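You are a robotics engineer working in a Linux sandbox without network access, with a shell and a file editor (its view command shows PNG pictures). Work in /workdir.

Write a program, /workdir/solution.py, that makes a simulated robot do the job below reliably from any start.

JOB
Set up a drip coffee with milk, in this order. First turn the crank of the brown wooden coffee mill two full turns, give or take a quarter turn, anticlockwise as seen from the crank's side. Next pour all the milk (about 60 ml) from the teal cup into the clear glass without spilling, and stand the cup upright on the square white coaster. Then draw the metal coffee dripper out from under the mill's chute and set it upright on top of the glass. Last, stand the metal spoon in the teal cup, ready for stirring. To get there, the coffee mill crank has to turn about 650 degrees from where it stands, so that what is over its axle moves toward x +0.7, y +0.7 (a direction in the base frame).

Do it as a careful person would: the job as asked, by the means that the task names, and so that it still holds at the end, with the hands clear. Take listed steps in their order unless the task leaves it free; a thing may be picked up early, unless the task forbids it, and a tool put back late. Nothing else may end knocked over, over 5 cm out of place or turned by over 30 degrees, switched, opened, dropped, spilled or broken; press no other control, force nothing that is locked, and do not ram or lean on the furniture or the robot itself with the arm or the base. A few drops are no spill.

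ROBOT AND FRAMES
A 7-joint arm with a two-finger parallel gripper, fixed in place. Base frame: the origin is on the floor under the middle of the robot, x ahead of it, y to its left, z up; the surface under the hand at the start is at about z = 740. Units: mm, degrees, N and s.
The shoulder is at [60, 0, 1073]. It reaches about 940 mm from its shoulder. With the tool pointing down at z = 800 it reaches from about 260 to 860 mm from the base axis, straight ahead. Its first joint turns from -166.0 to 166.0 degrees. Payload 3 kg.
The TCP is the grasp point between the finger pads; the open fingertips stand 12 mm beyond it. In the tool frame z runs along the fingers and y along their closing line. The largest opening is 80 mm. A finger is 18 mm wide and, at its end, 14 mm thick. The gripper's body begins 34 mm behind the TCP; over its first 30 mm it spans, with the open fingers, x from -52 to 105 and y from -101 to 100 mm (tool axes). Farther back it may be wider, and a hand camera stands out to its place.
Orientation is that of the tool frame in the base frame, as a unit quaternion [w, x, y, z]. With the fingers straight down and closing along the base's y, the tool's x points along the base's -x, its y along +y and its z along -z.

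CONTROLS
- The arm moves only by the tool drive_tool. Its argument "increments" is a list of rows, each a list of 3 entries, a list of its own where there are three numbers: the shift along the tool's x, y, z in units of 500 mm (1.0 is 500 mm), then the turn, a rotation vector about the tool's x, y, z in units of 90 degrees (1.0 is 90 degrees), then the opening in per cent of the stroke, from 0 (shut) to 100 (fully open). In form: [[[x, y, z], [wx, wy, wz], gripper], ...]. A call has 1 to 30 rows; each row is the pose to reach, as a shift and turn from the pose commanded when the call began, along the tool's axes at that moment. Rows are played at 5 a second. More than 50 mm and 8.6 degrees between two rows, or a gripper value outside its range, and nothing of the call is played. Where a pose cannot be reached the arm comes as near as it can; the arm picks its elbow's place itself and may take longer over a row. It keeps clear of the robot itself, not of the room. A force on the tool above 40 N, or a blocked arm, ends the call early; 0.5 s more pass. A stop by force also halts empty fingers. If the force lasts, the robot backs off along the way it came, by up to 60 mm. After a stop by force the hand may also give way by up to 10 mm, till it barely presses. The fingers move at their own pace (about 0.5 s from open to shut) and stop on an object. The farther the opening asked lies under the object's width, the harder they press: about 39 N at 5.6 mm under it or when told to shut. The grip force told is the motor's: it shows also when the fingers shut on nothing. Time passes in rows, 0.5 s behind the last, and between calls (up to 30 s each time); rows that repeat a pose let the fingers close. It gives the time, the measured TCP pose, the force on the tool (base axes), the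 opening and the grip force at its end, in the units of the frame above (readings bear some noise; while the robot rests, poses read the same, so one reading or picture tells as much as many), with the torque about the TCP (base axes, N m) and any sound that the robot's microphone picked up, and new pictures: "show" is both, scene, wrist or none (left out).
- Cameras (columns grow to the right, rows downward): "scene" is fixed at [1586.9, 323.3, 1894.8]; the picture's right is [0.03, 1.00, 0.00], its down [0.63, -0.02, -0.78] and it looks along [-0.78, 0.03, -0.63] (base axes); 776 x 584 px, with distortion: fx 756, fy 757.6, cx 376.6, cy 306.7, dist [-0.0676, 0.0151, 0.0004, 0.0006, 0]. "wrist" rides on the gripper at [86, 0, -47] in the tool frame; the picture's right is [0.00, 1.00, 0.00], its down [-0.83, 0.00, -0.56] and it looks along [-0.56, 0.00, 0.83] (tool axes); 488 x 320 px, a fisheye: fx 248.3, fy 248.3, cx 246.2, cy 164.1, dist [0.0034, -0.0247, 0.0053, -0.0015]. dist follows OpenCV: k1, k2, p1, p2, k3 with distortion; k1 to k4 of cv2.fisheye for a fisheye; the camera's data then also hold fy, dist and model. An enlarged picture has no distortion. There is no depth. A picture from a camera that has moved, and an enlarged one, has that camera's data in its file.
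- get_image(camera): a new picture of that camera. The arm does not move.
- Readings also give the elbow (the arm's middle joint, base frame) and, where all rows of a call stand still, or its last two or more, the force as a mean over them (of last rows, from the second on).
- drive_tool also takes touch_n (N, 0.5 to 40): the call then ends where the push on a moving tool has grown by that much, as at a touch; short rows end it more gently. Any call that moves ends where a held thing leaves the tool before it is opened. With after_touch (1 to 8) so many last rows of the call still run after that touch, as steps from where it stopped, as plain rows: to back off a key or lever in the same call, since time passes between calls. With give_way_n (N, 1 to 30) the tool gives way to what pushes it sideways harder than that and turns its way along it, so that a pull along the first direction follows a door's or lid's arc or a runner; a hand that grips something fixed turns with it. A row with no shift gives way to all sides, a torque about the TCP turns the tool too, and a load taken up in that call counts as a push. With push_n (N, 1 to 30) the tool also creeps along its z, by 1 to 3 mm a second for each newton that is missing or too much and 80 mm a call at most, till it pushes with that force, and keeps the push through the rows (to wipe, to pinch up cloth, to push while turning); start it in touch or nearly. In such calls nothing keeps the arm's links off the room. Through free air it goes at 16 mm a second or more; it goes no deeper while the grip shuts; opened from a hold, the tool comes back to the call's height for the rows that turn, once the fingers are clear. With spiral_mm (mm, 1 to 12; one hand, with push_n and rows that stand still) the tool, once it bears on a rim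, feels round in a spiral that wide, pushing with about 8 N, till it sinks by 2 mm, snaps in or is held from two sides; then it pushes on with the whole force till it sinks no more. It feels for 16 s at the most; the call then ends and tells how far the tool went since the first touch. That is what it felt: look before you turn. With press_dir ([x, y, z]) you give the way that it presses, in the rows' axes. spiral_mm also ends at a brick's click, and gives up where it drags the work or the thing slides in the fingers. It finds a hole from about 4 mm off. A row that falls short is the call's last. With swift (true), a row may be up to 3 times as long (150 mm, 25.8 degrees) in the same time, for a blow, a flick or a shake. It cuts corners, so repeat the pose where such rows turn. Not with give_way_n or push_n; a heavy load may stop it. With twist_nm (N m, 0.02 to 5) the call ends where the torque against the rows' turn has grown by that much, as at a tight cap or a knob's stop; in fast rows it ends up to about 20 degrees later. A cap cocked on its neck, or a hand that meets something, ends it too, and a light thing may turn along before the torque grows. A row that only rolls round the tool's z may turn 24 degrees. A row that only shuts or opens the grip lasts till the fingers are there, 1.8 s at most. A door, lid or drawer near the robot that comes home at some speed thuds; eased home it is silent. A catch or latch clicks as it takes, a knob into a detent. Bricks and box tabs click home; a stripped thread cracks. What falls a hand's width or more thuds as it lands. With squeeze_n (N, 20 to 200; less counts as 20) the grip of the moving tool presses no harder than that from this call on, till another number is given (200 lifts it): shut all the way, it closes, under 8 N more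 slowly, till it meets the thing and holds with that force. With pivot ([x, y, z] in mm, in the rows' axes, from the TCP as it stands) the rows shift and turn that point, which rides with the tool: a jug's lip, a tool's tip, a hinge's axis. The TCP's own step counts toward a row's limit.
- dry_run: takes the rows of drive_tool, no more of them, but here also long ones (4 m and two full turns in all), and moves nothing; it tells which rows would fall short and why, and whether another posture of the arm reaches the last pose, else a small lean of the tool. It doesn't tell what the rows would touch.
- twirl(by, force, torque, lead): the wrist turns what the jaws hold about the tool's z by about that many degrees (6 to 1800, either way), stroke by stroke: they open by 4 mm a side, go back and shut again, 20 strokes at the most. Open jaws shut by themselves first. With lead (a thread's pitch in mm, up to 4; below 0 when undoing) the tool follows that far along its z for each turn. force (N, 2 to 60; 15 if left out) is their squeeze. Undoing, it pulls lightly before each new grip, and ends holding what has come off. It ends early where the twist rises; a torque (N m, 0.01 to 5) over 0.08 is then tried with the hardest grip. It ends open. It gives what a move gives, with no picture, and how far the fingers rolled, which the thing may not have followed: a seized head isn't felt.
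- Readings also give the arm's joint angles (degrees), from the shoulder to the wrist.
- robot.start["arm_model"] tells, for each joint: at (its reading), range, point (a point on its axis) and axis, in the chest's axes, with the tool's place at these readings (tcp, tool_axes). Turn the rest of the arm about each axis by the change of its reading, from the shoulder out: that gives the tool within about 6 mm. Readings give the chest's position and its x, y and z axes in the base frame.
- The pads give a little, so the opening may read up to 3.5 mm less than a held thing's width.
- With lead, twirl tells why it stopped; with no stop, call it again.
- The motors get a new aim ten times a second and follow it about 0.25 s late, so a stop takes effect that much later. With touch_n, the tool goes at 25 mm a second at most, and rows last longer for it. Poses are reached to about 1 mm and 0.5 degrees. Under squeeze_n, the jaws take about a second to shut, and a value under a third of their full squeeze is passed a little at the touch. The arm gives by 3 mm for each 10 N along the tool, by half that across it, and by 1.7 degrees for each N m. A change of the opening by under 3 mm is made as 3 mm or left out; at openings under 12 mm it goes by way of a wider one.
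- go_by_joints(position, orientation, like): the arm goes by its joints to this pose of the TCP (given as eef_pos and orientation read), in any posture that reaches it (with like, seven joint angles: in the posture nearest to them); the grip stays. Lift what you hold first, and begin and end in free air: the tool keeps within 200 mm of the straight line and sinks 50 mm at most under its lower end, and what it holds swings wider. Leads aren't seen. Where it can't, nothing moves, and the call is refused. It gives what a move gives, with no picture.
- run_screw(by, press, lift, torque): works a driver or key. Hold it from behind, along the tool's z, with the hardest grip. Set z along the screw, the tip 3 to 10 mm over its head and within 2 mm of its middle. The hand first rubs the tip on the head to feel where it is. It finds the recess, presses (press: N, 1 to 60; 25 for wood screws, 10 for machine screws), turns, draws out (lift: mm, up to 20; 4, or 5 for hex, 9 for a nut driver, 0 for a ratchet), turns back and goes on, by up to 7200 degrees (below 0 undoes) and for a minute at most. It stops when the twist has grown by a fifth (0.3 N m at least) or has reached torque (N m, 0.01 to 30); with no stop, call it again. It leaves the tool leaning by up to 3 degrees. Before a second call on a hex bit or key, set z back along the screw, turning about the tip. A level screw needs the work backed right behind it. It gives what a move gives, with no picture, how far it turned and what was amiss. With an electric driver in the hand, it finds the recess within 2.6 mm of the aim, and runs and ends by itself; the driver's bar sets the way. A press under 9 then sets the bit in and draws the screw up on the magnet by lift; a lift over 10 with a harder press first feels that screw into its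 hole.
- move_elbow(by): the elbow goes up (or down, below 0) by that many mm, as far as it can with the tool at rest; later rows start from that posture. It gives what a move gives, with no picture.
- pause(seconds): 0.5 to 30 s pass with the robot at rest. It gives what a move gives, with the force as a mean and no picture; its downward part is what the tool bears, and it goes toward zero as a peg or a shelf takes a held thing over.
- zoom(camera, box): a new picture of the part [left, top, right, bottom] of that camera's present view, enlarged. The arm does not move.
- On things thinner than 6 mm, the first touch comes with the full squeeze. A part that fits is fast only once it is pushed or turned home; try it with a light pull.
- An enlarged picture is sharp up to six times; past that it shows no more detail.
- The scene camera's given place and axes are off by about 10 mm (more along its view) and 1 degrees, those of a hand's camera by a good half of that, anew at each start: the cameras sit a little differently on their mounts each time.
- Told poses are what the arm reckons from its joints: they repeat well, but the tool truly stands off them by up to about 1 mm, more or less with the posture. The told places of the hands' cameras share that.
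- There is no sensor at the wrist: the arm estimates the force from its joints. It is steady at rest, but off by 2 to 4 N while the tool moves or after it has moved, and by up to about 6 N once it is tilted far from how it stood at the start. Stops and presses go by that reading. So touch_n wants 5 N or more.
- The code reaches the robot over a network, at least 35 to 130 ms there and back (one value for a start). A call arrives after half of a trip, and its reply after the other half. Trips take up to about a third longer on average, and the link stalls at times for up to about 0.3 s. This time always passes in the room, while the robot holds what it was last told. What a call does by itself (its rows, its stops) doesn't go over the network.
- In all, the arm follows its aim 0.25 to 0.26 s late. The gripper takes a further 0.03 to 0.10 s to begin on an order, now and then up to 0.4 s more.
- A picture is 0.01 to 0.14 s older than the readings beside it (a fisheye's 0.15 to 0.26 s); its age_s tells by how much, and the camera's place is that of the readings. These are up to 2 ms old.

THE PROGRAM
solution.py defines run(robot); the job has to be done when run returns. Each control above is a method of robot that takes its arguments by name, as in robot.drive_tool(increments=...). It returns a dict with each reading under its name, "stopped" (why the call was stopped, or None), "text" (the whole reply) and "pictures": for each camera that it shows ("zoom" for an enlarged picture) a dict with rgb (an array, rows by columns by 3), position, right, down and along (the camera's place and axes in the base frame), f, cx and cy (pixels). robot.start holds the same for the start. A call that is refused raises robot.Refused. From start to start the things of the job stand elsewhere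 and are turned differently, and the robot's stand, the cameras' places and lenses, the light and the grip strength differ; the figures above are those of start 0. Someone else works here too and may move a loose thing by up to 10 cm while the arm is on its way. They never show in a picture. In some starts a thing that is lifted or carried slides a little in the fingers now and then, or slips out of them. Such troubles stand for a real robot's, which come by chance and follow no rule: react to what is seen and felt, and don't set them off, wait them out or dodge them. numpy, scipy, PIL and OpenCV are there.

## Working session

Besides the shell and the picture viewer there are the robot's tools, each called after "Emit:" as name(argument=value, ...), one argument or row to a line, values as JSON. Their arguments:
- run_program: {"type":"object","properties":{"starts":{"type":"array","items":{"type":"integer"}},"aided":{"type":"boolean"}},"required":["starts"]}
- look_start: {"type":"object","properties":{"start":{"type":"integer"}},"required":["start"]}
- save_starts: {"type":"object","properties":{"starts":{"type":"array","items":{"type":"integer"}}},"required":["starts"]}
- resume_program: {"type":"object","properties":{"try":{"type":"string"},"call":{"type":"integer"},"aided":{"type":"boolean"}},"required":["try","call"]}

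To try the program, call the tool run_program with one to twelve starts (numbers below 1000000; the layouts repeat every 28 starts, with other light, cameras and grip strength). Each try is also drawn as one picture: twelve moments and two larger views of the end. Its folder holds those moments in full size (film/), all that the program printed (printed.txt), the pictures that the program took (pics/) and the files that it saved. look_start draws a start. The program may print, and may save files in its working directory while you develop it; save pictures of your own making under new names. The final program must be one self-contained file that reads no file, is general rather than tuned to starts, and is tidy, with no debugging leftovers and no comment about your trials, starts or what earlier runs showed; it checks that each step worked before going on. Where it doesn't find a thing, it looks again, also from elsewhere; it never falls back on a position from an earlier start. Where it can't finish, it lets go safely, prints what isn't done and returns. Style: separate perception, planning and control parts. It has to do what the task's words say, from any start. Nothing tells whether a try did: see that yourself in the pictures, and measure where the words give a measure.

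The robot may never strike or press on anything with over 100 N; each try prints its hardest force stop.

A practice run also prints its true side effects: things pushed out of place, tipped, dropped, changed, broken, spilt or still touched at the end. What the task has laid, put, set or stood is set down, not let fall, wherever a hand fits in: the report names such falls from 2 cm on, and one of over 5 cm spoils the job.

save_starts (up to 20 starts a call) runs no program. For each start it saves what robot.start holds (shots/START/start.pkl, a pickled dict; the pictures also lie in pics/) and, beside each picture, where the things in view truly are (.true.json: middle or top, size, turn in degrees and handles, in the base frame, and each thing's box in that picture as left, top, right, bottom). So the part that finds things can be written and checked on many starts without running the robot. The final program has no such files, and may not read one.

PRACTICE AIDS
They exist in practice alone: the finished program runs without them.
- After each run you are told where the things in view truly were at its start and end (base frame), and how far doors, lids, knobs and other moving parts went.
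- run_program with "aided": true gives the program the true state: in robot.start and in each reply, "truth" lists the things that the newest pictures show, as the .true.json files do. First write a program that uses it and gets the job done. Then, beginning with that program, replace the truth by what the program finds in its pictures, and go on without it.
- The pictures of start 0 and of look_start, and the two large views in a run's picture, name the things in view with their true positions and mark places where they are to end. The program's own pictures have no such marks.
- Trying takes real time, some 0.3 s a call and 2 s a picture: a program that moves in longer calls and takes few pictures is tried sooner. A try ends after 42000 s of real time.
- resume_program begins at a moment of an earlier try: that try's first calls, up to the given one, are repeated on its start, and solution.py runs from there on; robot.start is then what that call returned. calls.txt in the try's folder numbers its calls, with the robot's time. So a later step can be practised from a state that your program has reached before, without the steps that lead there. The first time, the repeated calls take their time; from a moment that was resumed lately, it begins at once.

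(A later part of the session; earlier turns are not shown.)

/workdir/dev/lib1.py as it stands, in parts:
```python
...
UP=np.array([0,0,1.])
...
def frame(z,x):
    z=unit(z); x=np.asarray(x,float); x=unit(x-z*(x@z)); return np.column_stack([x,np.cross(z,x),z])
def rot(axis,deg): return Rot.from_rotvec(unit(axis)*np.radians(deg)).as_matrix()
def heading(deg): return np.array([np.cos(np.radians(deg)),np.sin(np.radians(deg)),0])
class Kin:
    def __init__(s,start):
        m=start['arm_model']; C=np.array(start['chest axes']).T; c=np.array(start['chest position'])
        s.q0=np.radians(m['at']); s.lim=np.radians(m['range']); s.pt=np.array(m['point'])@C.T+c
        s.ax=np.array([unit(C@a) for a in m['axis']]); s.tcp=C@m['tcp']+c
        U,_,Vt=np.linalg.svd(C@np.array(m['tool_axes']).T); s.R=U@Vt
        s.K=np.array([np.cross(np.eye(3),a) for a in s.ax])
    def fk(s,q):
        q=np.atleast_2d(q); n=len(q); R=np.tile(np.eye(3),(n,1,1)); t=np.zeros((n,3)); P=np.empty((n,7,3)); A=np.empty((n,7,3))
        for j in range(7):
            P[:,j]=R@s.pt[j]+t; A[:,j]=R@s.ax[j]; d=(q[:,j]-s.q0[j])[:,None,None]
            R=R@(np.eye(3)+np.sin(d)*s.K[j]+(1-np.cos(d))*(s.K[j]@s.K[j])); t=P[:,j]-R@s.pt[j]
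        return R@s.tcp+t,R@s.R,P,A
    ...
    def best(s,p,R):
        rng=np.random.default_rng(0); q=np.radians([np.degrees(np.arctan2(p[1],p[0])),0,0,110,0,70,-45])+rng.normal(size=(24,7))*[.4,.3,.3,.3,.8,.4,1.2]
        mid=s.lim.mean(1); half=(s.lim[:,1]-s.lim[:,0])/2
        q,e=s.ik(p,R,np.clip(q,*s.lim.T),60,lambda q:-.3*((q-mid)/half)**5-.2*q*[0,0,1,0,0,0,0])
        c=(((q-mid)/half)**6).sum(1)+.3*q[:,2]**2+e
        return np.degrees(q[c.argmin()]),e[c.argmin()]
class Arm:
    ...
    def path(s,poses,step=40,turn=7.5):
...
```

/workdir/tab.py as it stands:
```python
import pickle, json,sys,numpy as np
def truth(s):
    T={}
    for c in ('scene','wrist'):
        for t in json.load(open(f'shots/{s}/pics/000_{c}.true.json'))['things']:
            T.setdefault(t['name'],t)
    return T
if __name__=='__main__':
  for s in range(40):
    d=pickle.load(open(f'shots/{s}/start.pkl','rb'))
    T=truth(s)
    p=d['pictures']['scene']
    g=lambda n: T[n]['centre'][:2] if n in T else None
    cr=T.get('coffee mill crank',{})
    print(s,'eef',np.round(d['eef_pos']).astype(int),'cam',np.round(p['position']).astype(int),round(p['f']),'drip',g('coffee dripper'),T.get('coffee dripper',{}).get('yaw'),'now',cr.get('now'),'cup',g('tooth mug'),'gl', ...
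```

```bash
cd /workdir; cat > dev/k1.py <<'E'
import sys; sys.path.insert(0,'/workdir'); sys.path.insert(0,'/workdir/dev')
from tab import *
from lib1 import *
for s in (0,1,3,4,10,18,19,27,17):
    d=pickle.load(open(f'shots/{s}/start.pkl','rb')); T=truth(s); k=Kin(d)
    D=T['coffee dripper']; A=rot(UP,D['yaw']); C=np.array(D['centre'])*[1,1,0]
    print(s, np.round(C))
    for e in (7,15):
      for az in (0,-15,15):
        h=A@heading(90+az); z=h*np.cos(np.radians(e))-UP*np.sin(np.radians(e)); R=frame(z,UP)
        out=[]
        for back,up in ((6,0),(45,0),(90,10)):
            p=C-h*back+UP*(806+up); q,err=k.best(p,R); _,_,P,_=k.fk(np.radians(q))
            out.append('%s e%.0f w%s'%(np.round(q).astype(int),err,np.round(P[0,5]).astype(int)))
        print('  ',e,az,' | '.join(out))
print(k.pt,k.ax,np.degrees(k.q0))
E
python dev/k1.py
```

```text
0 [269. 495.   0.]
   7 0 [  88   33   -8  142 -144   76    0] e0 w[127 353 919] | [  90   32   -6  147 -140   80    1] e0 w[ 98 327 919] | [  93   28   -3  153 -136   83    2] e0 w[ 66 296 929]
   7 -15 [  87   35   -3  136 -124   77   -6] e0 w[100 386 918] | [  90   33   -1  140 -120   79   -5] e0 w[ 66 368 918] | [  93   30    2  145 -114   82   -5] e0 w[ 26 346 928]
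   7 15 [  95   34  -20  145 -163   77   10] e0 w[156 328 917] | [  98   33  -20  151 -161   81   10] e0 w[135 295 917] | [  99   28  -18  159 -159   85   10] e0 w[113 256 927]
   15 0 [  83   29   -5  141 -146   66   -3] e0 w[143 362 944] | [  85   27   -4  147 -143   69   -2] e0 w[114 335 945] | [  88   23   -2  154 -138   72   -2] e0 w[ 82 304 955]
   15 -15 [  83   31   -2  137 -125   67  -10] e0 w[118 390 943] | [  87   29    0  141 -121   70   -9] e0 w[ 83 372 944] | [  90   26    2  146 -115   72   -8] e0 w[ 44 350 954]
   15 15 [-15  76  59 144 164  65 -64] e17 w[240 285 896] | [-19  75  57 150 163  68 -64] e0 w[220 252 897] | [-28  79  55 157 158  68 -71] e0 w[200 209 897]
1 [ 389. -233.    0.]
   7 0 [  16   35  -27  164 -146   86   21] e0 w[269 -68 913] | [  21   35  -25  168 -139   88   24] e0 w[244 -38 911] | [  25   32  -19  173 -130   90   25] e0 w[213  -4 920]
   7 -15 [   0   29  -10  160 -130   85   10] e0 w[302 -51 917] | [   6   29   -8  163 -123   86   12] e0 w[285 -16 917] | [  13   27   -5  167 -113   86   13] e0 w[264  24 926]
   7 15 [  58   70  -44  162 -140   76   58] e0 w[248 -65 877] | [  62   70  -39  166 -133   76   60] e0 w[215 -44 875] | [  68   67  -32  172 -124   75   61] e0 w[176 -21 884]
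   15 0 [   0   24  -20  165 -157   79   11] e0 w[271 -92 943] | [   7   24  -21  170 -151   81   14] e0 w[246 -61 942] | [-136   65   37  174  140   80  -64] e20 w[ 135 -100  901]
   15 -15 [  -7   23   -8  161 -136   76    5] e0 w[304 -70 944] | [  -1   22   -7  165 -129   77    7] e0 w[287 -35 944] | [   7   19   -5  169 -120   78    8] e0 w[266   5 954]
   15 15 [  64   72  -49  163 -150   67   65] e0 w[259 -66 896] | [  70   73  -44  168 -143   66   68] e0 w[225 -44 892] | [  80   71  -38  173 -134   62   70] e0 w[186 -20 898]
3 [375. 389.   0.]
   7 0 [  88   35  -26  151 -161   80   14] e0 w[217 262 916] | [  92   34  -26  156 -158   84   16] e0 w[188 236 915] | [-47  78  47 161 141  72 -66] e0 w[226 126 877]
   7 -15 [  77   32  -11  148 -143   79    4] e0 w[198 294 918] | [  80   30   -9  153 -139   82    5] e0 w[163 276 918] | [  83   27   -6  159 -133   85    6] e0 w[124 254 928]
   7 15 [ 13  35  25 150 156  79 -14] e0 w[293 204 916] | [  8  34  26 156 153  82 -15] e0 w[275 169 915] | [  6  30  24 163 149  86 -15] e0 w[253 130 925]
   15 0 [-34  72  57 150 163  66 -61] e0 w[292 197 900] | [-40  75  54 155 159  67 -65] e0 w[265 166 895] | [  78   21  -16  164 -164   77    7] e0 w[178 207 954]
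   15 -15 [  70   27   -7  148 -146   68    0] e0 w[217 297 945] | [  73   25   -7  153 -143   72    1] e0 w[182 279 945] | [  77   21   -4  159 -137   74    1] e0 w[143 257 955]
   15 15 [ 28  27  16 150 163  69  -6] e0 w[291 226 944] | [ 24  25  17 156 161  73  -7] e0 w[273 191 944] | [ 22  21  15 164 158  76  -7] e0 w[250 153 954]
4 [ 318. -233.    0.]
   7 0 [  41   51  -36  169 -133   81   42] e0 w[216 -47 896] | [  41   48  -28  173 -125   84   42] e0 w[188 -20 896] | [127  95  14 167 107 -11 -94] e0 w[ 47 -86 835]
   7 -15 [   5   31  -14  168 -130   89   19] e0 w[242 -44 914] | [  12   32  -11  171 -120   89   22] e0 w[227  -8 912] | [  20   30   -6  174 -107   87   24] e0 w[206  32 921]
   7 15 [-91  33  17 170 137  92 -22] e0 w[ 127 -161  912] | [-94  34  11 173 127  94 -25] e0 w[  91 -145  910] | [  -5  -67 -138  173   91   28  -41] e0 w[  40 -139  907]
   15 0 [  43   44  -44  171 -145   73   40] e0 w[225 -60 925] | [  40   39  -36  174 -139   79   37] e24 w[208 -34 924] | [ -85  -65  142  174 -115   37   62] e26 w[183  29 902]
   15 -15 [  -5   22  -13  170 -139   81   12] e0 w[242 -65 943] | [   4   23  -11  174 -130   82   16] e0 w[227 -28 941] | [ -83  -62  126  173 -103   23   39] e0 w[230  30 936]
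   15 15 [-81  23  17 172 148  83 -14] e0 w[ 148 -159  942] | [  71   75  -29  174 -130   71   73] e0 w[154 -41 884] | [ -24  -92 -164  159 -164   -4 -179] e11 w[ 44 -83 786]
10 [233. 389.   0.]
   7 0 [  93   29   -7  159 -139   87    8] e0 w[ 83 255 918] | [  97   29   -4  163 -133   89   10] e0 w[ 53 230 917] | [ 101   26    1  167 -124   91   11] e0 w[ 19 200 927]
   7 -15 [  91   30    0  153 -120   84    3] e0 w[ 57 292 918] | [  95   29    3  155 -113   86    4] e0 w[ 22 274 918] | [ 100   27    6  158 -105   87    4] e0 w[-17 252 928]
   7 15 [-28  75  46 159 142  73 -62] e0 w[197 171 872] | [-34  76  41 163 135  73 -64] e0 w[179 136 869] | [-43  75  35 169 126  69 -67] e0 w[158  96 875]
   15 0 [  87   23   -5  159 -143   76    3] e0 w[100 263 944] | [  91   22   -3  164 -138   79    5] e0 w[ 70 237 944] | [  96   19    0  169 -130   80    6] e0 w[ 37 207 954]
   15 -15 [  87   24    0  154 -123   74   -1] e0 w[ 75 296 945] | [  92   24    2  157 -116   76    0] e0 w[ 40 278 945] | [  97   21    5  161 -108   77    1] e0 w[  1 256 955]
   15 15 [-33  77  51 160 152  66 -69] e0 w[205 176 890] | [-42  80  45 164 145  63 -74] e0 w[187 140 883] | [-53  80  39 170 137  58 -78] e0 w[165  99 888]
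18 [339. 354.   0.]
   7 0 [  93   33  -26  158 -157   85   16] e0 w[179 229 915] | [-45  77  44 161 139  74 -65] e0 w[221 124 869] | [-54  77  39 167 131  71 -68] e0 w[191  90 874]
   7 -15 [  80   30  -10  155 -139   83    7] e0 w[160 262 918] | [  84   29   -7  159 -134   86    8] e0 w[125 245 918] | [  88   26   -4  164 -126   88    9] e0 w[ 85 224 927]
   7 15 [  4  35  29 157 153  83 -19] e0 w[263 166 914] | [ -1  35  29 162 147  85 -21] e0 w[247 130 912] | [ -5  32  26 169 141  88 -22] e0 w[225  90 922]
   15 0 [-43  77  53 157 156  67 -68] e0 w[257 157 892] | [  83   24  -19  164 -162   79   10] e0 w[171 207 943] | [-62  82  42 168 142  61 -79] e0 w[198  91 886]
   15 -15 [  73   24   -7  155 -143   73    2] e0 w[179 265 944] | [  78   23   -6  160 -139   76    4] e0 w[144 248 944] | [  82   19   -3  166 -132   78    5] e0 w[104 226 954]
   15 15 [ 23  25  19 158 162  74  -8] e0 w[258 189 944] | [ 17  24  20 164 159  78 -10] e0 w[241 153 943] | [ 13  20  19 171 154  81 -11] e0 w[219 114 953]
19 [233. 389.   0.]
   7 0 [  93   29   -7  159 -139   87    8] e0 w[ 83 255 918] | [  97   29   -4  162 -133   89   10] e0 w[ 53 230 917] | [ 101   26    1  167 -124   91   11] e0 w[ 19 200 927]
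   7 -15 [  91   30    0  153 -120   84    3] e0 w[ 57 292 918] | [  95   29    3  155 -113   86    4] e0 w[ 22 274 918] | [ 100   27    6  158 -105   87    4] e0 w[-17 252 928]
   7 15 [-28  75  47 159 142  73 -62] e0 w[197 171 872] | [-34  75  41 163 135  73 -64] e0 w[179 136 869] | [-43  75  35 169 126  69 -67] e0 w[158  96 875]
   15 0 [  87   23   -5  159 -144   76    3] e0 w[100 263 944] | [  91   22   -3  164 -138   79    5] e0 w[ 70 237 944] | [  96   19    0  169 -130   80    6] e0 w[ 37 207 954]
   15 -15 [  87   24    0  154 -123   74   -1] e0 w[ 75 296 945] | [  92   24    2  157 -116   76    0] e0 w[ 40 278 945] | [  97   21    5  161 -108   77    1] e0 w[  1 256 955]
   15 15 [-33  77  51 160 152  66 -69] e0 w[205 176 890] | [-42  80  45 164 145  63 -74] e0 w[187 140 883] | [-53  80  39 170 137  58 -78] e0 w[165  99 887]
27 [269. 354.   0.]
   7 0 [  93   30  -14  162 -145   89   12] e0 w[114 225 917] | [  96   30  -10  166 -139   92   15] e0 w[ 84 200 916] | [ 100   28   -5  172 -130   94   16] e0 w[ 50 170 925]
   7 -15 [  87   29   -3  157 -126   86    6] e0 w[ 90 262 918] | [  92   29    0  160 -119   87    8] e0 w[ 55 245 918] | [  97   26    4  164 -110   88    9] e0 w[ 16 223 928]
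   7 15 [-28  61  46 161 141  73 -49] e0 w[225 143 888] | [-33  61  41 165 134  73 -51] e0 w[207 109 886] | [-38  57  37 172 127  74 -50] e0 w[183  70 897]
   15 0 [  84   23  -10  163 -152   78    6] e0 w[133 231 944] | [  89   22   -9  168 -147   81    8] e0 w[103 206 944] | [  93   19   -5  174 -139   83   10] e0 w[ 69 175 953]
   15 -15 [  83   23   -3  159 -130   75    2] e0 w[109 265 945] | [  88   22   -1  162 -124   77    4] e0 w[ 73 248 944] | [  94   19    2  166 -115   78    5] e0 w[ 34 227 954]
   15 15 [-16  44  49 163 158  73 -37] e0 w[221 165 928] | [-37  59  48 167 145  65 -53] e0 w[215 118 910] | [-36  48  45 174 142  71 -46] e6 w[190  86 928]
17 [269. 566.   0.]
   7 0 [  88   38   -8  129 -141   70   -4] e0 w[132 419 918] | [  90   35   -6  135 -139   74   -4] e0 w[103 393 918] | [  92   31   -3  142 -135   77   -3] e0 w[ 71 361 928]
   7 -15 [  87   40   -3  124 -122   72  -13] e0 w[104 449 917] | [  90   38   -1  128 -119   75  -12] e0 w[ 70 431 917] | [  93   35    1  133 -114   78  -11] e0 w[ 31 408 927]
   7 15 [  92   38  -16  132 -161   70    6] e0 w[161 397 918] | [  94   35  -16  139 -160   74    6] e0 w[141 363 918] | [  94   30  -14  148 -158   78    5] e0 w[119 323 928]
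   15 0 [  83   34   -5  129 -142   60   -8] e0 w[148 427 944] | [  85   32   -4  135 -140   63   -7] e0 w[120 401 944] | [  88   27   -2  142 -137   66   -7] e0 w[ 87 369 954]
   15 -15 [  84   37   -2  125 -121   63  -16] e0 w[122 453 941] | [  87   35   -1  129 -118   66  -15] e0 w[ 87 435 942] | [  90   31    1  134 -114   69  -15] e0 w[ 48 413 952]
   15 15 [  83   34   -9  131 -164   59    1] e0 w[176 408 945] | [  85   31   -9  138 -163   63    1] e0 w[156 374 945] | [  86   25   -8  147 -161   67    1] e0 w[134 335 955]
[[ 6.0000e+01  1.0000e-01  1.0730e+03]
 [ 6.0000e+01  1.0000e-01  1.0730e+03]
 [ 4.4700e+01 -6.5900e+01  1.3817e+03]
 [ 5.8300e+01  1.3600e+01  1.3993e+03]
 [ 1.2550e+02  3.9990e+02  1.3775e+03]
 [ 1.2550e+02  3.9990e+02  1.3775e+03]
 [ 1.4080e+02  4.8650e+02  1.2704e+03]] [[ 0.00000000e+00  0.00000000e+00  1.00000000e+00]
 [-9.74153023e-01  2.25889107e-01  0.00000000e+00]
 [-4.83991170e-02 -2.08696192e-01  9.76782179e-01]
 [-9.85228094e-01  1.70804871e-01 -1.23003507e-02]
 [ 1.67996637e-01  9.49780986e-01 -2.63994715e-01]
 [-9.84709960e-01  1.74201762e-01  2.00002023e-04]
 [-3.99999840e-04 -7.99999680e-04 -9.99999600e-01]] [ 76.95 -12.37   3.29 117.66   0.74  74.74  80.  ]
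```

```bash
cd /workdir; cat > dev/tab3.py <<'E'
import sys; sys.path.insert(0,'/workdir'); sys.path.insert(0,'/workdir/dev')
from tab import *
from lib1 import *
az=lambda X:int(np.degrees(np.arctan2(X[1],X[0]-60)))
for s in range(0,40):
    d=pickle.load(open(f'shots/{s}/start.pkl','rb')); T=truth(s); p=d['pictures']['scene']
    P=np.array(p['position']); a=np.array(p['along']); X=P+a*(790-P[2])/a[2]
    print(s,'aim',az(X),int(np.hypot(X[0]-60,X[1])),'eef',az(d['eef_pos']),'|',[az(T[n]['centre']) for n in ('coffee dripper','tooth mug','glass','blank coaster','spoon')],np.round(d['joint angles']).astype(int) if s<8 else '')
E
python dev/tab3.py; python - <<'E'
import pickle,numpy as np,cv2
ims=[pickle.load(open(f'/workdir/shots/{s}/start.pkl','rb'))['pictures']['wrist']['rgb'] for s in (0,1,2,3,4,7,14,22,26)]
g=np.vstack([np.hstack(ims[i*3:i*3+3]) for i in range(3)])
cv2.imwrite('/workdir/pics/a.png',g[...,::-1])
E
```

```text
0 aim 65 406 eef 81 | [67, 51, 37, 43, 31] [ 76 -14   5 131   2  63  80]
1 aim -36 309 eef -21 | [-35, -71, -55, -58, -83] [-20 -25  -1 133  -1  72 -21]
2 aim 48 413 eef -4 | [60, 22, 41, 30, 26] [ -3 -18  -1 132   0  66  -4]
3 aim 32 380 eef -6 | [51, 13, 26, 25, 13] [ -3 -36  -2 138  -2  77  -5]
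4 aim -28 252 eef -27 | [-42, -86, -63, -68, -93] [-25 -28  -2 134  -1  75 -26]
5 aim 44 379 eef -2 | [56, 19, 34, 33, 18] [ -1 -13  -1 121   0  72  -2]
6 aim 62 381 eef 12 | [67, 25, 41, 44, 31] [  9 -38   3 145   2  73  11]
7 aim 63 390 eef 42 | [74, 36, 59, 39, 37] [ 42 -23   1 135   0  67  42]
8 aim 17 607 eef 4 | [56, 20, 34, 19, 18] 
9 aim 63 443 eef 92 | [71, 39, 46, 36, 38] 
10 aim 52 326 eef 78 | [66, 35, 46, 19, 18] 
11 aim 37 388 eef -7 | [62, 19, 40, 29, 24] 
12 aim 49 355 eef 87 | [63, 24, 41, 22, 22] 
13 aim 28 415 eef -8 | [56, 14, 35, 24, 18] 
14 aim 42 366 eef 44 | [63, 18, 38, 28, 22] 
15 aim 59 499 eef 90 | [60, 43, 41, 33, 26] 
16 aim 39 478 eef 45 | [50, 18, 30, 30, 15] 
17 aim 70 540 eef 80 | [69, 33, 47, 49, 38] 
18 aim 34 438 eef 61 | [51, 29, 29, 14, 9] 
19 aim 26 565 eef 18 | [66, 42, 35, 17, 18] 
20 aim 40 462 eef -5 | [56, 37, 27, 18, 18] 
21 aim 43 432 eef 52 | [55, 18, 38, 28, 21] 
22 aim 49 427 eef 27 | [56, 20, 29, 30, 18] 
23 aim 57 414 eef 50 | [62, 43, 29, 40, 24] 
24 aim 45 530 eef 22 | [55, 41, 29, 19, 21] 
25 aim 16 671 eef 37 | [55, 17, 29, 28, 21] 
26 aim 62 416 eef 68 | [67, 30, 42, 40, 31] 
27 aim 49 277 eef 53 | [59, 15, 28, 35, 11] 
28 aim 65 402 eef 32 | [67, 51, 37, 43, 31] 
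29 aim -42 316 eef -87 | [-35, -71, -55, -58, -83] 
30 aim 57 576 eef 74 | [60, 22, 41, 29, 26] 
31 aim 40 412 eef 36 | [51, 13, 26, 25, 13] 
32 aim -47 244 eef -94 | [-42, -86, -63, -68, -93] 
33 aim 48 451 eef 51 | [56, 19, 34, 33, 18] 
34 aim 74 407 eef 64 | [67, 25, 41, 44, 31] 
35 aim 34 663 eef 29 | [74, 36, 59, 39, 37] 
36 aim 25 468 eef 17 | [56, 20, 34, 19, 18] 
37 aim 63 594 eef 20 | [71, 39, 46, 36, 38] 
38 aim 21 485 eef 49 | [66, 35, 46, 19, 18] 
39 aim 38 428 eef 53 | [62, 19, 40, 29, 24] 
```

View /workdir/pics/a.png

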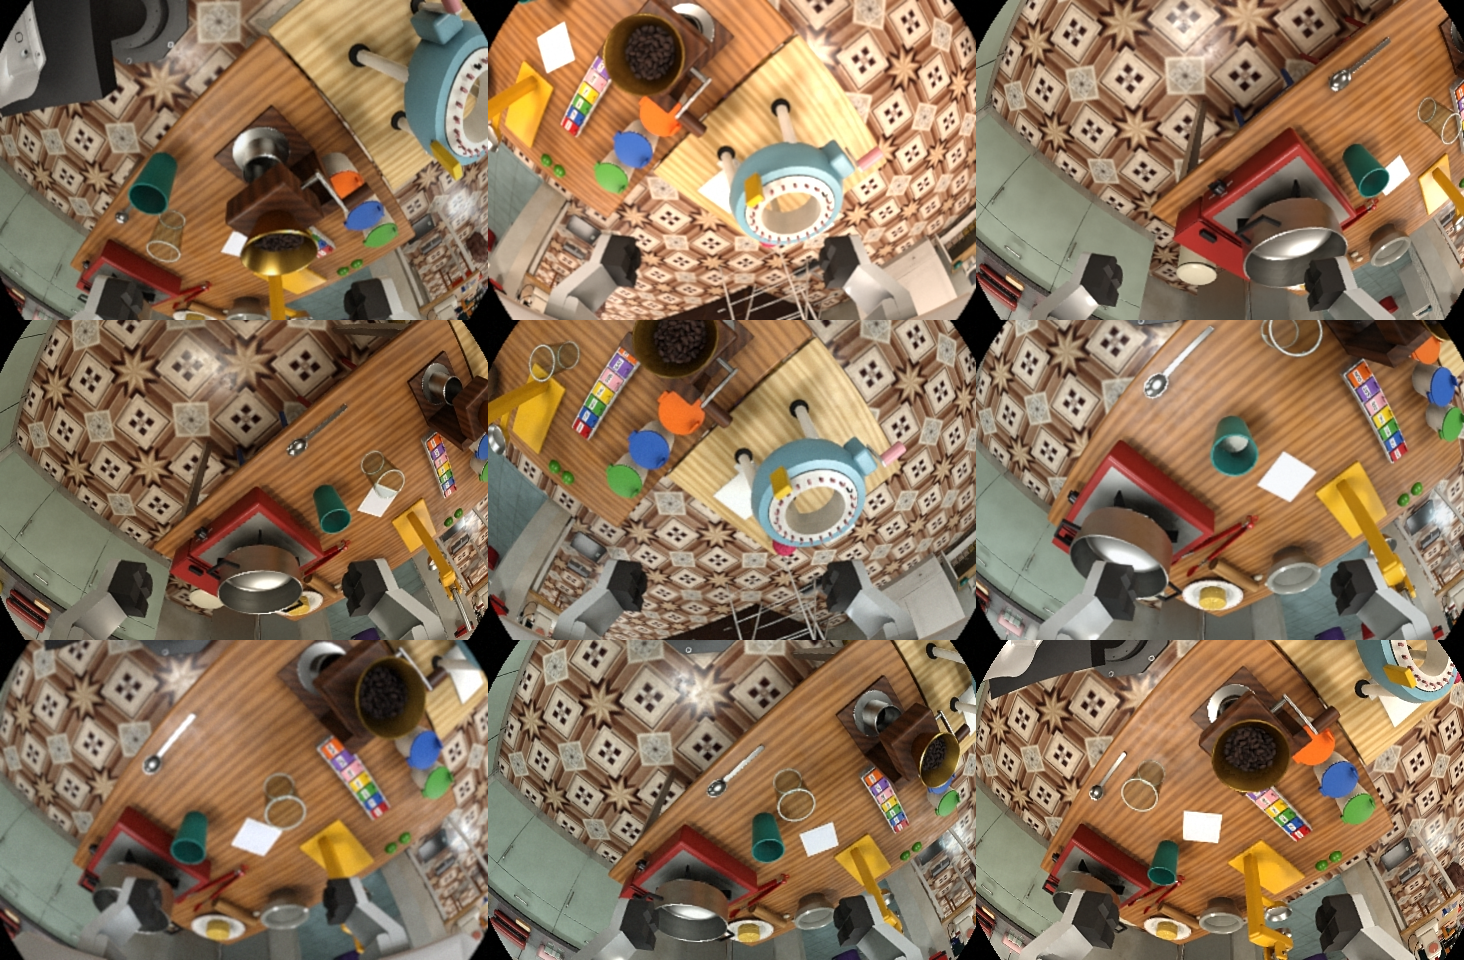

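```bash
mkdir -p /workdir/src; cd /workdir/src; cat > a_head.py <<'E'
"""Set up a drip coffee: grind, pour the milk, set the dripper on the glass, stand the spoon in the cup.

The parts are: geometry and shapes, perception, planning, control.  Units are mm and degrees,
and a pose is a 4 x 4 matrix in the base frame.
"""
from collections import namedtuple

import cv2
import numpy as np
from scipy import ndimage
from scipy.optimize import least_squares
from scipy.spatial.transform import Rotation


class Trouble(Exception):
    """A step went otherwise than planned."""


# ======================================================================================
# Geometry and shapes
# ======================================================================================

X, Y, Z = np.eye(3)


def unit(v):
    return v / np.maximum(np.linalg.norm(v, axis=-1, keepdims=True), 1e-9)


def heading(azimuth):
    a = np.radians(azimuth)
    return np.stack([np.cos(a), np.sin(a), np.zeros_like(a)], -1)


def bearing(v):
    return np.degrees(np.arctan2(v[1], v[0]))


def wrap(angle):
    return (angle + 180) % 360 - 180


def shift(v):
    pose = np.eye(4)
    pose[:3, 3] = v
    return pose


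def turn(axis, angle=1.0):
    pose = np.eye(4)
    pose[:3, :3] = Rotation.from_rotvec(np.radians(angle) * np.asarray(axis, float)).as_matrix()
    return pose


def inverse(pose):
    return np.linalg.inv(pose)


def carry(pose, points):
    """Points given in a pose's own frame, in the outer frame."""
    return points @ np.swapaxes(pose[..., :3, :3], -1, -2) + (pose[..., None, :3, 3] if pose.ndim > 2 else pose[:3, 3])


def standing(point, azimuth=0.0):
    return shift(point) @ turn(Z, azimuth)


def tool_pose(point, azimuth, pitch):
    """Fingers toward the azimuth and pitched down from level, where the camera is on top."""
    level = np.array([[0, 0, 1, 0], [0, -1, 0, 0], [1, 0, 0, 0], [0, 0, 0, 1.0]])
    return standing(point, azimuth) @ turn(Y, pitch) @ level


def apart(a, b):
    """Distance and angle between poses."""
    trace = np.einsum('...ij,...ij', a[..., :3, :3], b[..., :3, :3])
    return (np.linalg.norm(a[..., :3, 3] - b[..., :3, 3], axis=-1),
            np.degrees(np.arccos(np.clip((trace - 1) / 2, -1, 1))))


def resample(ways, step, step_angle):
    """Straight steps along ways (n ways of k poses each), without their first poses."""
    steps = []
    for a, b in zip(np.swapaxes(ways, 0, 1)[:-1], np.swapaxes(ways, 0, 1)[1:]):
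        length, angle = apart(a, b)
        count = int(np.ceil(max(length.max() / step, angle.max() / step_angle, 0.5)))
        spin = Rotation.from_matrix(np.swapaxes(a[:, :3, :3], 1, 2) @ b[:, :3, :3]).as_rotvec()
        for share in np.arange(1, count + 1) / count:
            poses = a + (b - a) * share
            poses[:, :3, :3] = a[:, :3, :3] @ Rotation.from_rotvec(spin * share).as_matrix()
            steps.append(poses)
    return np.stack(steps, 1)


# A thing's own frame has its origin under its middle, on what it stands on.  The mill's x runs
# along the axle, away from the crank, and its y toward its back; the spoon's x toward its bowl.
TABLE = 740.0
Box = namedtuple('Box', 'low high')
Drum = namedtuple('Drum', 'bottom top bottom_radius top_radius')

CUP = Drum(0, 100, 27, 35)
GLASS = Drum(0, 95, 31, 36)
DRIPPER = Drum(0, 60, 31, 32)
FLANGE = Drum(0, 3, 50, 50)
COASTER = Box((-45, -45, 0), (45, 45, 4))
HANDLE = Box((-80, -5, 0), (32, 5, 10))
BOWL = Box((32, -17, 0), (80, 17, 10))
MILL_BASE = Box((-70, -65, 0), (70, 70, 12))
MILL_BACK = Box((-70, 48, 12), (70, 70, 135))
MILL_HEAD = Box((-50, -45, 125), (50, 45, 165))
HOPPER = Drum(165, 217, 22, 45)
CHUTE = Box((-11, -26, 105), (11, 0, 125))

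# The crank's frame lies on the axle, with its z along the crank's arm.
AXLE = np.array([0, -5, 142.0])
CRANK_RADIUS = 55.0
CRANK_ARM = Box((-81, -8, -8), (-75, 8, 63))
KNOB = Box((-121, -10, 45), (-81, 10, 65))

SOLIDS = {'mill': [MILL_BASE, MILL_BACK, MILL_HEAD, HOPPER, CHUTE], 'crank': [CRANK_ARM, KNOB],
          'cup': [CUP], 'glass': [GLASS], 'dripper': [DRIPPER, FLANGE], 'coaster': [COASTER],
          'spoon': [HANDLE, BOWL]}


def crank_pose(mill, angle):
    """The angle counts from straight up, anticlockwise as seen from the crank's side."""
    return mill @ shift(AXLE) @ turn(X, -angle)


def distance_to(solid, points):
    """Signed distance from points, given in the solid's frame, to a box or a drum."""
    if isinstance(solid, Box):
        low, high = np.float32(solid.low), np.float32(solid.high)
        out = [np.maximum(low[i] - points[..., i], points[..., i] - high[i]) for i in range(3)]
    else:
        z = points[..., 2]
        share = np.clip((z - solid.bottom) / (solid.top - solid.bottom), 0, 1)
        radius = solid.bottom_radius + share * (solid.top_radius - solid.bottom_radius)
        out = [np.hypot(points[..., 0], points[..., 1]) - radius, np.maximum(solid.bottom - z, z - solid.top)]
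    return np.sqrt(sum(np.maximum(o, 0) ** 2 for o in out)) + np.minimum(np.maximum.reduce(out), 0)


E
cat > c_plan.py <<'E'
# ======================================================================================
# Planning
# ======================================================================================

HOVER = TABLE + 390     # height from which the arm may change its posture freely
OPEN = 80.0

Route = namedtuple('Route', 'cost grip pose joints legs side')


def balls(xs, ys, zs, radius):
    return np.array([(x, y, z, radius) for x in xs for y in ys for z in zs], float)


def hand_balls(opening):
    """The hand and wrist as balls (x, y, z, radius) in the tool frame."""
    pad = np.array([-1, 1]) * opening / 2
    out = np.array([-1, 1])
    return np.vstack([
        balls([-5, 5], np.r_[pad + 4 * out, pad + 10 * out], [8], 4), balls([0], pad + 9 * out, [-4], 9),
        balls([0], pad + 14 * out, [-21], 13),
        balls([0], np.linspace(-79, 79, 7), [-58, -80], 22), balls([-12, 12], np.linspace(-93, 93, 9), [-44], 8),
        balls([-48], [-16, 0, 16], [-43, -79], 4), balls([-41], [-9, 9], [-61], 11),
        balls([96], [-12, 12], [-43], 3), balls([109], [-12, 12], [-62], 3), balls([77], [-12, 12], [-57], 3),
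        balls([93], [0], [-59], 15), balls([68], [0], [-70], 10), balls([45], [0], [-80], 10),
        balls([0], [0], [-125, -155], 46), balls([0], [-55, 55], [-126], 34), balls([0], [0], [-207], 56)])


def thing_balls(name):
    """A thing that is carried, as balls in its own frame."""
    if name == 'spoon':
        return np.vstack([balls(np.linspace(-75, 25, 6), [0], [5], 5), balls([45, 67], [-9, 9], [6], 7),
                          balls([75], [0], [6], 5)])
    rings = []
    for drum in SOLIDS[name]:
        for share in (0.03, 0.35, 0.66, 0.97) if drum.top > 10 else (0.5,):
            radius = drum.bottom_radius + share * (drum.top_radius - drum.bottom_radius)
            centres = heading(np.arange(0, 360, 30)) * (radius - 2) + Z * share * drum.top
            rings.append(np.c_[centres, np.full(12, 2)])
    return np.vstack(rings)


class Kinematics:
    """The arm's geometry, for many postures at a time."""

    def __init__(self, start):
        model = start['arm_model']
        axes, origin = np.array(start['chest axes']).T, np.array(start['chest position'])
        self.rest, self.limits = np.array(model['at']), np.array(model['range'])
        self.points = np.array(model['point']) @ axes.T + origin
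        self.axes = unit(np.array(model['axis']) @ axes.T)
        self.skews = [np.cross(np.eye(3), axis) for axis in self.axes]
        self.tcp = axes @ model['tcp'] + origin
        self.tool_axes = Rotation.from_matrix(axes @ np.array(model['tool_axes']).T).as_matrix()
        self.shoulder = self.points[0]

    def forward(self, joints):
        """Place and axes of the tool, and each joint's place and axis."""
        axes, offset = np.tile(np.eye(3), (len(joints), 1, 1)), np.zeros((len(joints), 3))
        places, directions = [], []
        for j, skew in enumerate(self.skews):
            places.append(axes @ self.points[j] + offset)
            directions.append(axes @ self.axes[j])
            angle = np.radians(joints[:, j] - self.rest[j])[:, None, None]
            axes = axes @ (np.eye(3) + np.sin(angle) * skew + (1 - np.cos(angle)) * (skew @ skew))
            offset = places[-1] - axes @ self.points[j]
        return axes @ self.tcp + offset, axes @ self.tool_axes, np.stack(places, 1), np.stack(directions, 1)

    def follow(self, poses, joints, rounds=4, relax=0):
        """Least joint motion toward the poses, as the arm moves; relaxing also shuns joint limits."""
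        middle, half = self.limits.mean(1), np.diff(self.limits)[:, 0] / 2
        for i in range(relax + rounds):
            tcp, axes, places, directions = self.forward(joints)
            error = np.c_[(poses[:, :3, 3] - tcp) / 400,
                          Rotation.from_matrix(poses[:, :3, :3] @ np.swapaxes(axes, 1, 2)).as_rotvec()]
            slope = np.concatenate([np.cross(directions, tcp[:, None] - places) / 400, directions], 2)
            slope_t = np.swapaxes(slope, 1, 2)
            ease = np.zeros((len(joints), 7, 1))
            if i < relax:
                ease[..., 0] = -0.3 * ((joints - middle) / half) ** 5
                ease[:, 2, 0] -= 0.15 * np.radians(joints[:, 2])
            change = ease + slope @ np.linalg.solve(slope_t @ slope + 3e-4 * np.eye(6), error[..., None] - slope_t @ ease)
            change = np.degrees(change[..., 0])
            joints = np.clip(joints + change / np.maximum(1, np.abs(change).max(1, keepdims=True) / 25), *self.limits.T)
        return joints, 400 * np.linalg.norm(error, axis=1), places

    def strain(self, joints):
        """Cost of postures near a joint's limit, near full stretch or bent over backward."""
        room = np.minimum(joints - self.limits[:, 0], self.limits[:, 1] - joints)
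        near = np.maximum(0, 1 - room / [45, 20, 60, 12, 20, 20, 20])
        awkward = np.maximum(0, np.c_[50 - joints[:, 3], -40 - joints[:, 1], np.abs(joints[:, 2]) - 60]) / 12
        return 5 * (near ** 2).sum(1) + (awkward ** 2).sum(1)

    def postures(self, pose):
        """A few unlike postures that reach the pose."""
        seeds = np.array([[bearing(pose[:3, 3] - self.shoulder) + side, 15, -side, 115, forearm, 75, wrist]
                          for side in (-25, 25) for forearm in (-120, 0, 120) for wrist in (-160, -45, 70)])
        joints, error, _ = self.follow(np.tile(pose, (len(seeds), 1, 1)), seeds, rounds=6, relax=24)
        found = []
        for i in np.argsort(self.strain(joints) + np.abs(joints[:, 2]) / 100):
            if error[i] < 1 and all(np.abs(joints[i] - other).max() > 40 for other in found):
                found.append(joints[i])
        return found[:3]


class Planner:
    """Chooses grips and ways by trying many, leg by leg, against the arm's reach and the room."""

    def __init__(self, kinematics, scene):
        self.kinematics, self.scene = kinematics, scene

    def outward(self, point):
        return bearing(point - self.kinematics.shoulder)

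    def crowding(self, spheres, without):
        """Cost of coming near anything, for n ways with their balls at (n, m, 4)."""
        spheres = spheres.astype(np.float32)
        centres, radii = spheres[..., :3], spheres[..., 3]
        gaps = [(centres[..., 2] - TABLE - radii).min(1)]
        for name, pose in self.scene.at.items():
            if name not in without:
                local = carry(inverse(pose).astype(np.float32), centres)
                gaps.append(np.min([(distance_to(solid, local) - radii).min(1) for solid in SOLIDS[name]], 0))
        gaps = np.array(gaps)
        cost = (4 * np.maximum(0, 1 - gaps / 20) ** 2 + 20 * np.maximum(0, 1 - gaps / 4) ** 2).sum(0)
        loose = (self.scene.clutter.distance(centres) - radii).min(1)
        return cost + 6 * np.clip(1 - loose / 30, 0, 3) ** 2 + np.where(gaps.min(0) < -1, np.inf, 0)

    def extend(self, routes, ways, opening=OPEN, held=None, without=(), side=False, keep=16):
        """Add a leg to each route in every way that ways(route) yields, and keep the best.

        A side leg is a way out from the route's present pose, which the route does not go on from.
        """
        options = [(route, list(way), penalty) for route in routes for way, penalty in ways(route)]
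        if not options:
            return []
        paths = resample(np.array([[route.pose] + way for route, way, _ in options]), 35, 12)
        joints = np.array([route.joints for route, _, _ in options])
        costs = np.array([route.cost + penalty for route, _, penalty in options], float)
        strain, limbs = np.zeros(len(options)), []
        for poses in np.swapaxes(paths, 0, 1):
            moved, error, places = self.kinematics.follow(poses, joints)
            stride = np.abs(moved - joints).max(1)
            costs += np.where(error > 2, np.inf, stride / 150 + np.maximum(0, stride - 20) / 4)
            joints, strain = moved, np.maximum(strain, self.kinematics.strain(moved))
            limbs.append(places[:, 5, None] + (places[:, 3] - places[:, 5])[:, None] * np.linspace(0, 1, 5)[:, None])
        limbs = np.concatenate(limbs, 1)
        costs += strain
        hand = hand_balls(opening)
        load = thing_balls(held) if held else np.zeros((0, 4))
        grips = np.array([route.grip for route, _, _ in options])
        for chunk in np.array_split(np.flatnonzero(np.isfinite(costs)), len(options) // 64 + 1):
            if len(chunk):
                centres = np.concatenate([carry(paths[chunk], hand[:, :3]),
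                                          carry(paths[chunk] @ inverse(grips[chunk])[:, None], load[:, :3])], 2)
                radii = np.broadcast_to(np.r_[hand[:, 3], load[:, 3]][:, None], centres.shape[:3] + (1,))
                spheres = np.concatenate([centres, radii], 3).reshape(len(chunk), -1, 4)
                arm = np.concatenate([limbs[chunk], np.full(limbs[chunk].shape[:2] + (1,), 62)], 2)
                costs[chunk] += self.crowding(np.concatenate([spheres, arm], 1), tuple(without) + (held,))
                costs[chunk] += self.cramping(np.concatenate([spheres, arm[:, ::5]], 1))
        best = {}
        for i in np.argsort(costs):
            if not np.isfinite(costs[i]) or len(best) == keep:
                break
            route, way, _ = options[i]
            if side:
                route = route._replace(cost=costs[i], side=(way, joints[i]))
            else:
                route = route._replace(cost=costs[i], pose=way[-1], joints=joints[i], legs=route.legs + [way])
            best.setdefault((route.pose.round(1).tobytes(), tuple(np.round(route.joints[[2, 4, 6]] / 90))), route)
        return list(best.values())

    def cramping(self, spheres):
        """Cost of coming near the arm's own column."""
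        offset = spheres[..., :3] - self.kinematics.shoulder
        offset[..., 2] = np.maximum(offset[..., 2] - 30, 0)
        gap = (np.linalg.norm(offset, axis=-1) - spheres[..., 3]).min(1) - 90
        return 10 * np.maximum(0, 1 - gap / 40) ** 2

    # ---- taking hold ---------------------------------------------------------------

    def reach(self, name, grasps, back, opening, onward):
        """Best of the grasps (pose of the thing, grip, penalty) by the way in and the legs that follow."""
        routes = [Route(penalty, grip, thing @ grip, joints, [], None) for thing, grip, penalty in grasps
                  for joints in self.kinematics.postures(thing @ grip)]

        def ways_out(route):
            before = route.pose @ shift(-back * Z)
            azimuth = bearing(np.cross(Z, before[:3, 1]))
            pitch = np.degrees(np.arctan2(-before[2, 2], before[2, 0]))
            for swing in (0, -40, 40):
                for steeper in {0, max(0, 60 - pitch)}:
                    above = tool_pose([*before[:2, 3], HOVER], azimuth + swing, pitch + steeper)
                    yield [before, above], abs(swing) / 80

        routes = self.extend(routes, ways_out, opening, without=[name], side=True, keep=20)
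        return self.first(onward(routes), f'take the {name}')

    @staticmethod
    def first(routes, purpose):
        if not routes:
            raise Trouble(f'no clear way to {purpose}')
        return routes[0]

    def transfers(self, route, goals, lifts):
        """Ways for the held thing from where it is to each goal (pose, penalty): up, across, down."""
        thing = route.pose @ inverse(route.grip)
        for goal, penalty in goals:
            for lift in lifts:
                height = max(thing[2, 3], goal[2, 3], TABLE + lift)
                way = [shift(Z * (height - end[2, 3])) @ end for end in (thing, goal)] + [goal]
                yield [pose @ route.grip for pose in way], penalty + lift / 100

    @staticmethod
    def facing(route, point, azimuth):
        """Tool-independent upright pose of the held thing at the point, the fingers toward the azimuth."""
        return standing(point, azimuth - bearing(np.cross(Z, route.grip[:3, 1])))

    def lift(self, routes, name, height, opening):
        return self.extend(routes, lambda route: [([shift(Z * height) @ route.pose], 0)], opening, without=[name], keep=20)

    # ---- the cup -------------------------------------------------------------------

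    def take_cup(self, onward):
        spot = self.scene.at['cup'][:3, 3]
        grasps = [(standing(spot, self.outward(spot) + swing), tool_pose([-short, 0, CUP.top - 15], 0, pitch),
                   abs(swing) / 100 + penalty)
                  for swing in range(-80, 81, 20) for pitch, short, penalty in ((52, 3, 0), (38, 6, 0.5))]
        return self.reach('cup', grasps, 75, OPEN, lambda routes: onward(self.lift(routes, 'cup', 25, 68)))

    def bring_cup(self, routes, name):
        """To beside the glass or the coaster, from where the wrist camera sees it past the cup."""
        spot = self.scene.at[name][:3, 3]

        def ways(route):
            goals = [(self.facing(route, spot - 105 * heading(azimuth) + Z * height, azimuth), height / 100)
                     for azimuth in self.outward(spot) + np.arange(-150, 151, 25) for height in (30, 115)]
            return self.transfers(route, goals, (0, 115))
        return self.extend(routes, ways, 68, 'cup', keep=20)

    def tip_cup(self, routes):
        """Legs: to the brink with the lip over the glass, and on till the cup is empty."""
        mouth = carry(self.scene.at['glass'], Z * GLASS.top)

        def tipped(route, azimuth, tilt):
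            wall = np.degrees(np.arctan2(CUP.top_radius - CUP.bottom_radius, CUP.top))
            height = max(12, 8 + 28 * np.tan(np.radians(90 - wall - tilt)))
            thing = route.pose @ inverse(route.grip)
            tool = turn(Z, -azimuth) @ standing([0, 0, 0], bearing(thing[:3, 0])) @ route.grip
            return (standing(mouth, azimuth) @ shift([-8, 0, height]) @ turn(Y, tilt)
                    @ shift([-CUP.top_radius, 0, -CUP.top]) @ tool)

        def ways(route):
            for aside in (0, -20, 20, -40, 40):
                azimuth = bearing(np.cross(Z, route.pose[:3, 1])) + aside
                yield [tipped(route, azimuth, tilt) for tilt in (40, 50, 60, 70, 80, 92, 105)], abs(aside) / 40
        return self.extend(routes, ways, 68, 'cup')

    # ---- setting down --------------------------------------------------------------

    def set_down(self, routes, name, spot, opening, on, lifts, swings):
        """Legs: to 25 mm over the spot, then down onto it and away with the empty hand."""
        def ways(route):
            now = bearing(np.cross(Z, route.pose[:3, 1]))
            return self.transfers(route, [(self.facing(route, spot + 25 * Z, now + swing), abs(swing) / 100)
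                                          for swing in swings], lifts)

        def leaving(route):
            down = shift(-25 * Z) @ route.pose
            away = shift(15 * Z) @ down @ shift(-55 * Z)
            yield [down, away], 0
        return self.extend(self.extend(routes, ways, opening, name), leaving, without=[name, on])

    # ---- the dripper ---------------------------------------------------------------

    def sheltered(self):
        """Whether the dripper stands under the mill's head."""
        local = carry(inverse(self.scene.at['mill']), self.scene.at['dripper'][:3, 3])
        return distance_to(MILL_HEAD, local * [1, 1, 0] + Z * MILL_HEAD.low[2]) < DRIPPER.top_radius + 25

    def take_dripper(self, onward):
        spot = self.scene.at['dripper'][:3, 3]
        if self.sheltered():
            inward = bearing(self.scene.at['mill'][:3, 1])
            grasps = [(standing(spot, inward + swing), tool_pose([-short, 0, DRIPPER.top - low], 0, pitch), short / 4)
                      for swing in (0, -10, 10) for pitch, short, low in ((7, 7, 6), (7, 9, 6), (4, 7, 4))]
            return self.reach('dripper', grasps, 50, OPEN, lambda routes: onward(self.draw_out(routes)))
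        grasps = [(standing(spot, self.outward(spot) + swing), tool_pose([-3, 0, DRIPPER.top - 14], 0, 45), abs(swing) / 100)
                  for swing in range(-80, 81, 20)]
        return self.reach('dripper', grasps, 70, OPEN, lambda routes: onward(self.lift(routes, 'dripper', 25, 62)))

    def draw_out(self, routes):
        """Legs: just clear of the mill's base, then out from under the head."""
        mill = self.scene.at['mill']

        def ways(route):
            thing = shift(-20 * mill[:3, 1]) @ route.pose @ inverse(route.grip)
            for across, out in ((0, 62), (-50, 62), (50, 62), (-100, 50), (100, 50), (125, 15)):
                for swing in (0, -25, 25, -50, 50):
                    clear = shift(across * mill[:3, 0] - out * mill[:3, 1] + 5 * Z) @ thing @ turn(Z, swing)
                    yield [thing @ route.grip, clear @ route.grip], (abs(across) + abs(swing)) / 100
        raised = self.extend(routes, lambda route: [([shift(8 * Z - 3 * mill[:3, 1]) @ route.pose], 0)], 62,
                             without=['dripper'])
        return self.extend(raised, ways, 62, 'dripper')

    def bring_dripper(self, routes):
        """To short of the glass, from where the wrist camera sees it over the dripper."""
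        mouth = carry(self.scene.at['glass'], Z * GLASS.top)

        def ways(route):
            short = 150 if route.grip[2, 2] > -0.4 else 110
            goals = [(self.facing(route, mouth - short * heading(azimuth + aside) + 30 * Z, azimuth), abs(aside) / 60)
                     for azimuth in self.outward(mouth) + np.arange(-120, 121, 20) for aside in (0, -45, 45)]
            return self.transfers(route, goals, (0,))
        return self.extend(routes, ways, 62, 'dripper', keep=20)

    def cap_glass(self, routes):
        mouth = carry(self.scene.at['glass'], Z * GLASS.top)
        return self.set_down(routes, 'dripper', mouth, 62, 'glass', (0,), (0, -20, 20))

    # ---- the spoon -----------------------------------------------------------------

    def take_spoon(self, onward, alongs=(-58, -48), pitches=(52, 64, 76)):
        grasps = []
        for along in alongs:
            for pitch in pitches:
                tips = 12 * np.sin(np.radians(pitch)) + 9 * abs(np.cos(np.radians(pitch)))
                for facing in (0, 180):
                    grip = tool_pose([along, 0, tips + 2], facing, 180 - pitch if facing else pitch)
                    grasps.append((self.scene.at['spoon'], grip, facing / 100 + abs(pitch - pitches[0]) / 30))
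        return self.reach('spoon', grasps, 70, 34, lambda routes: onward(self.lift(routes, 'spoon', 25, 10)))

    def bring_spoon(self, routes):
        """Legs: up, bowl down and over the cup; then into it and away with the empty hand."""
        bottom = carry(self.scene.at['cup'], 4 * Z)
        dip, tip = 76, shift([-BOWL.high[0], 0, -5])

        def over(route):
            thing = route.pose @ inverse(route.grip)
            for azimuth in bearing(thing[:3, 0]) + np.arange(-165, 166, 30):
                goal = standing(bottom + Z * (CUP.top + 25), azimuth) @ shift(6 * X) @ turn(Y, dip) @ tip
                raised = shift(Z * (goal[2, 3] - thing[2, 3])) @ thing
                between = standing((raised[:3, 3] + goal[:3, 3]) / 2, bearing(thing[:3, 0]) + wrap(azimuth - bearing(thing[:3, 0])) / 2) @ turn(Y, dip / 2)
                yield [pose @ route.grip for pose in (raised, between, goal)], 0

        def into(route):
            down = shift(-Z * (CUP.top + 25)) @ route.pose
            yield [down, shift(25 * Z) @ down @ shift(-40 * Z)], 0
        return self.extend(self.extend(routes, over, 10, 'spoon'), into, 26, without=['spoon'])


E
```

```text
(no output)
```

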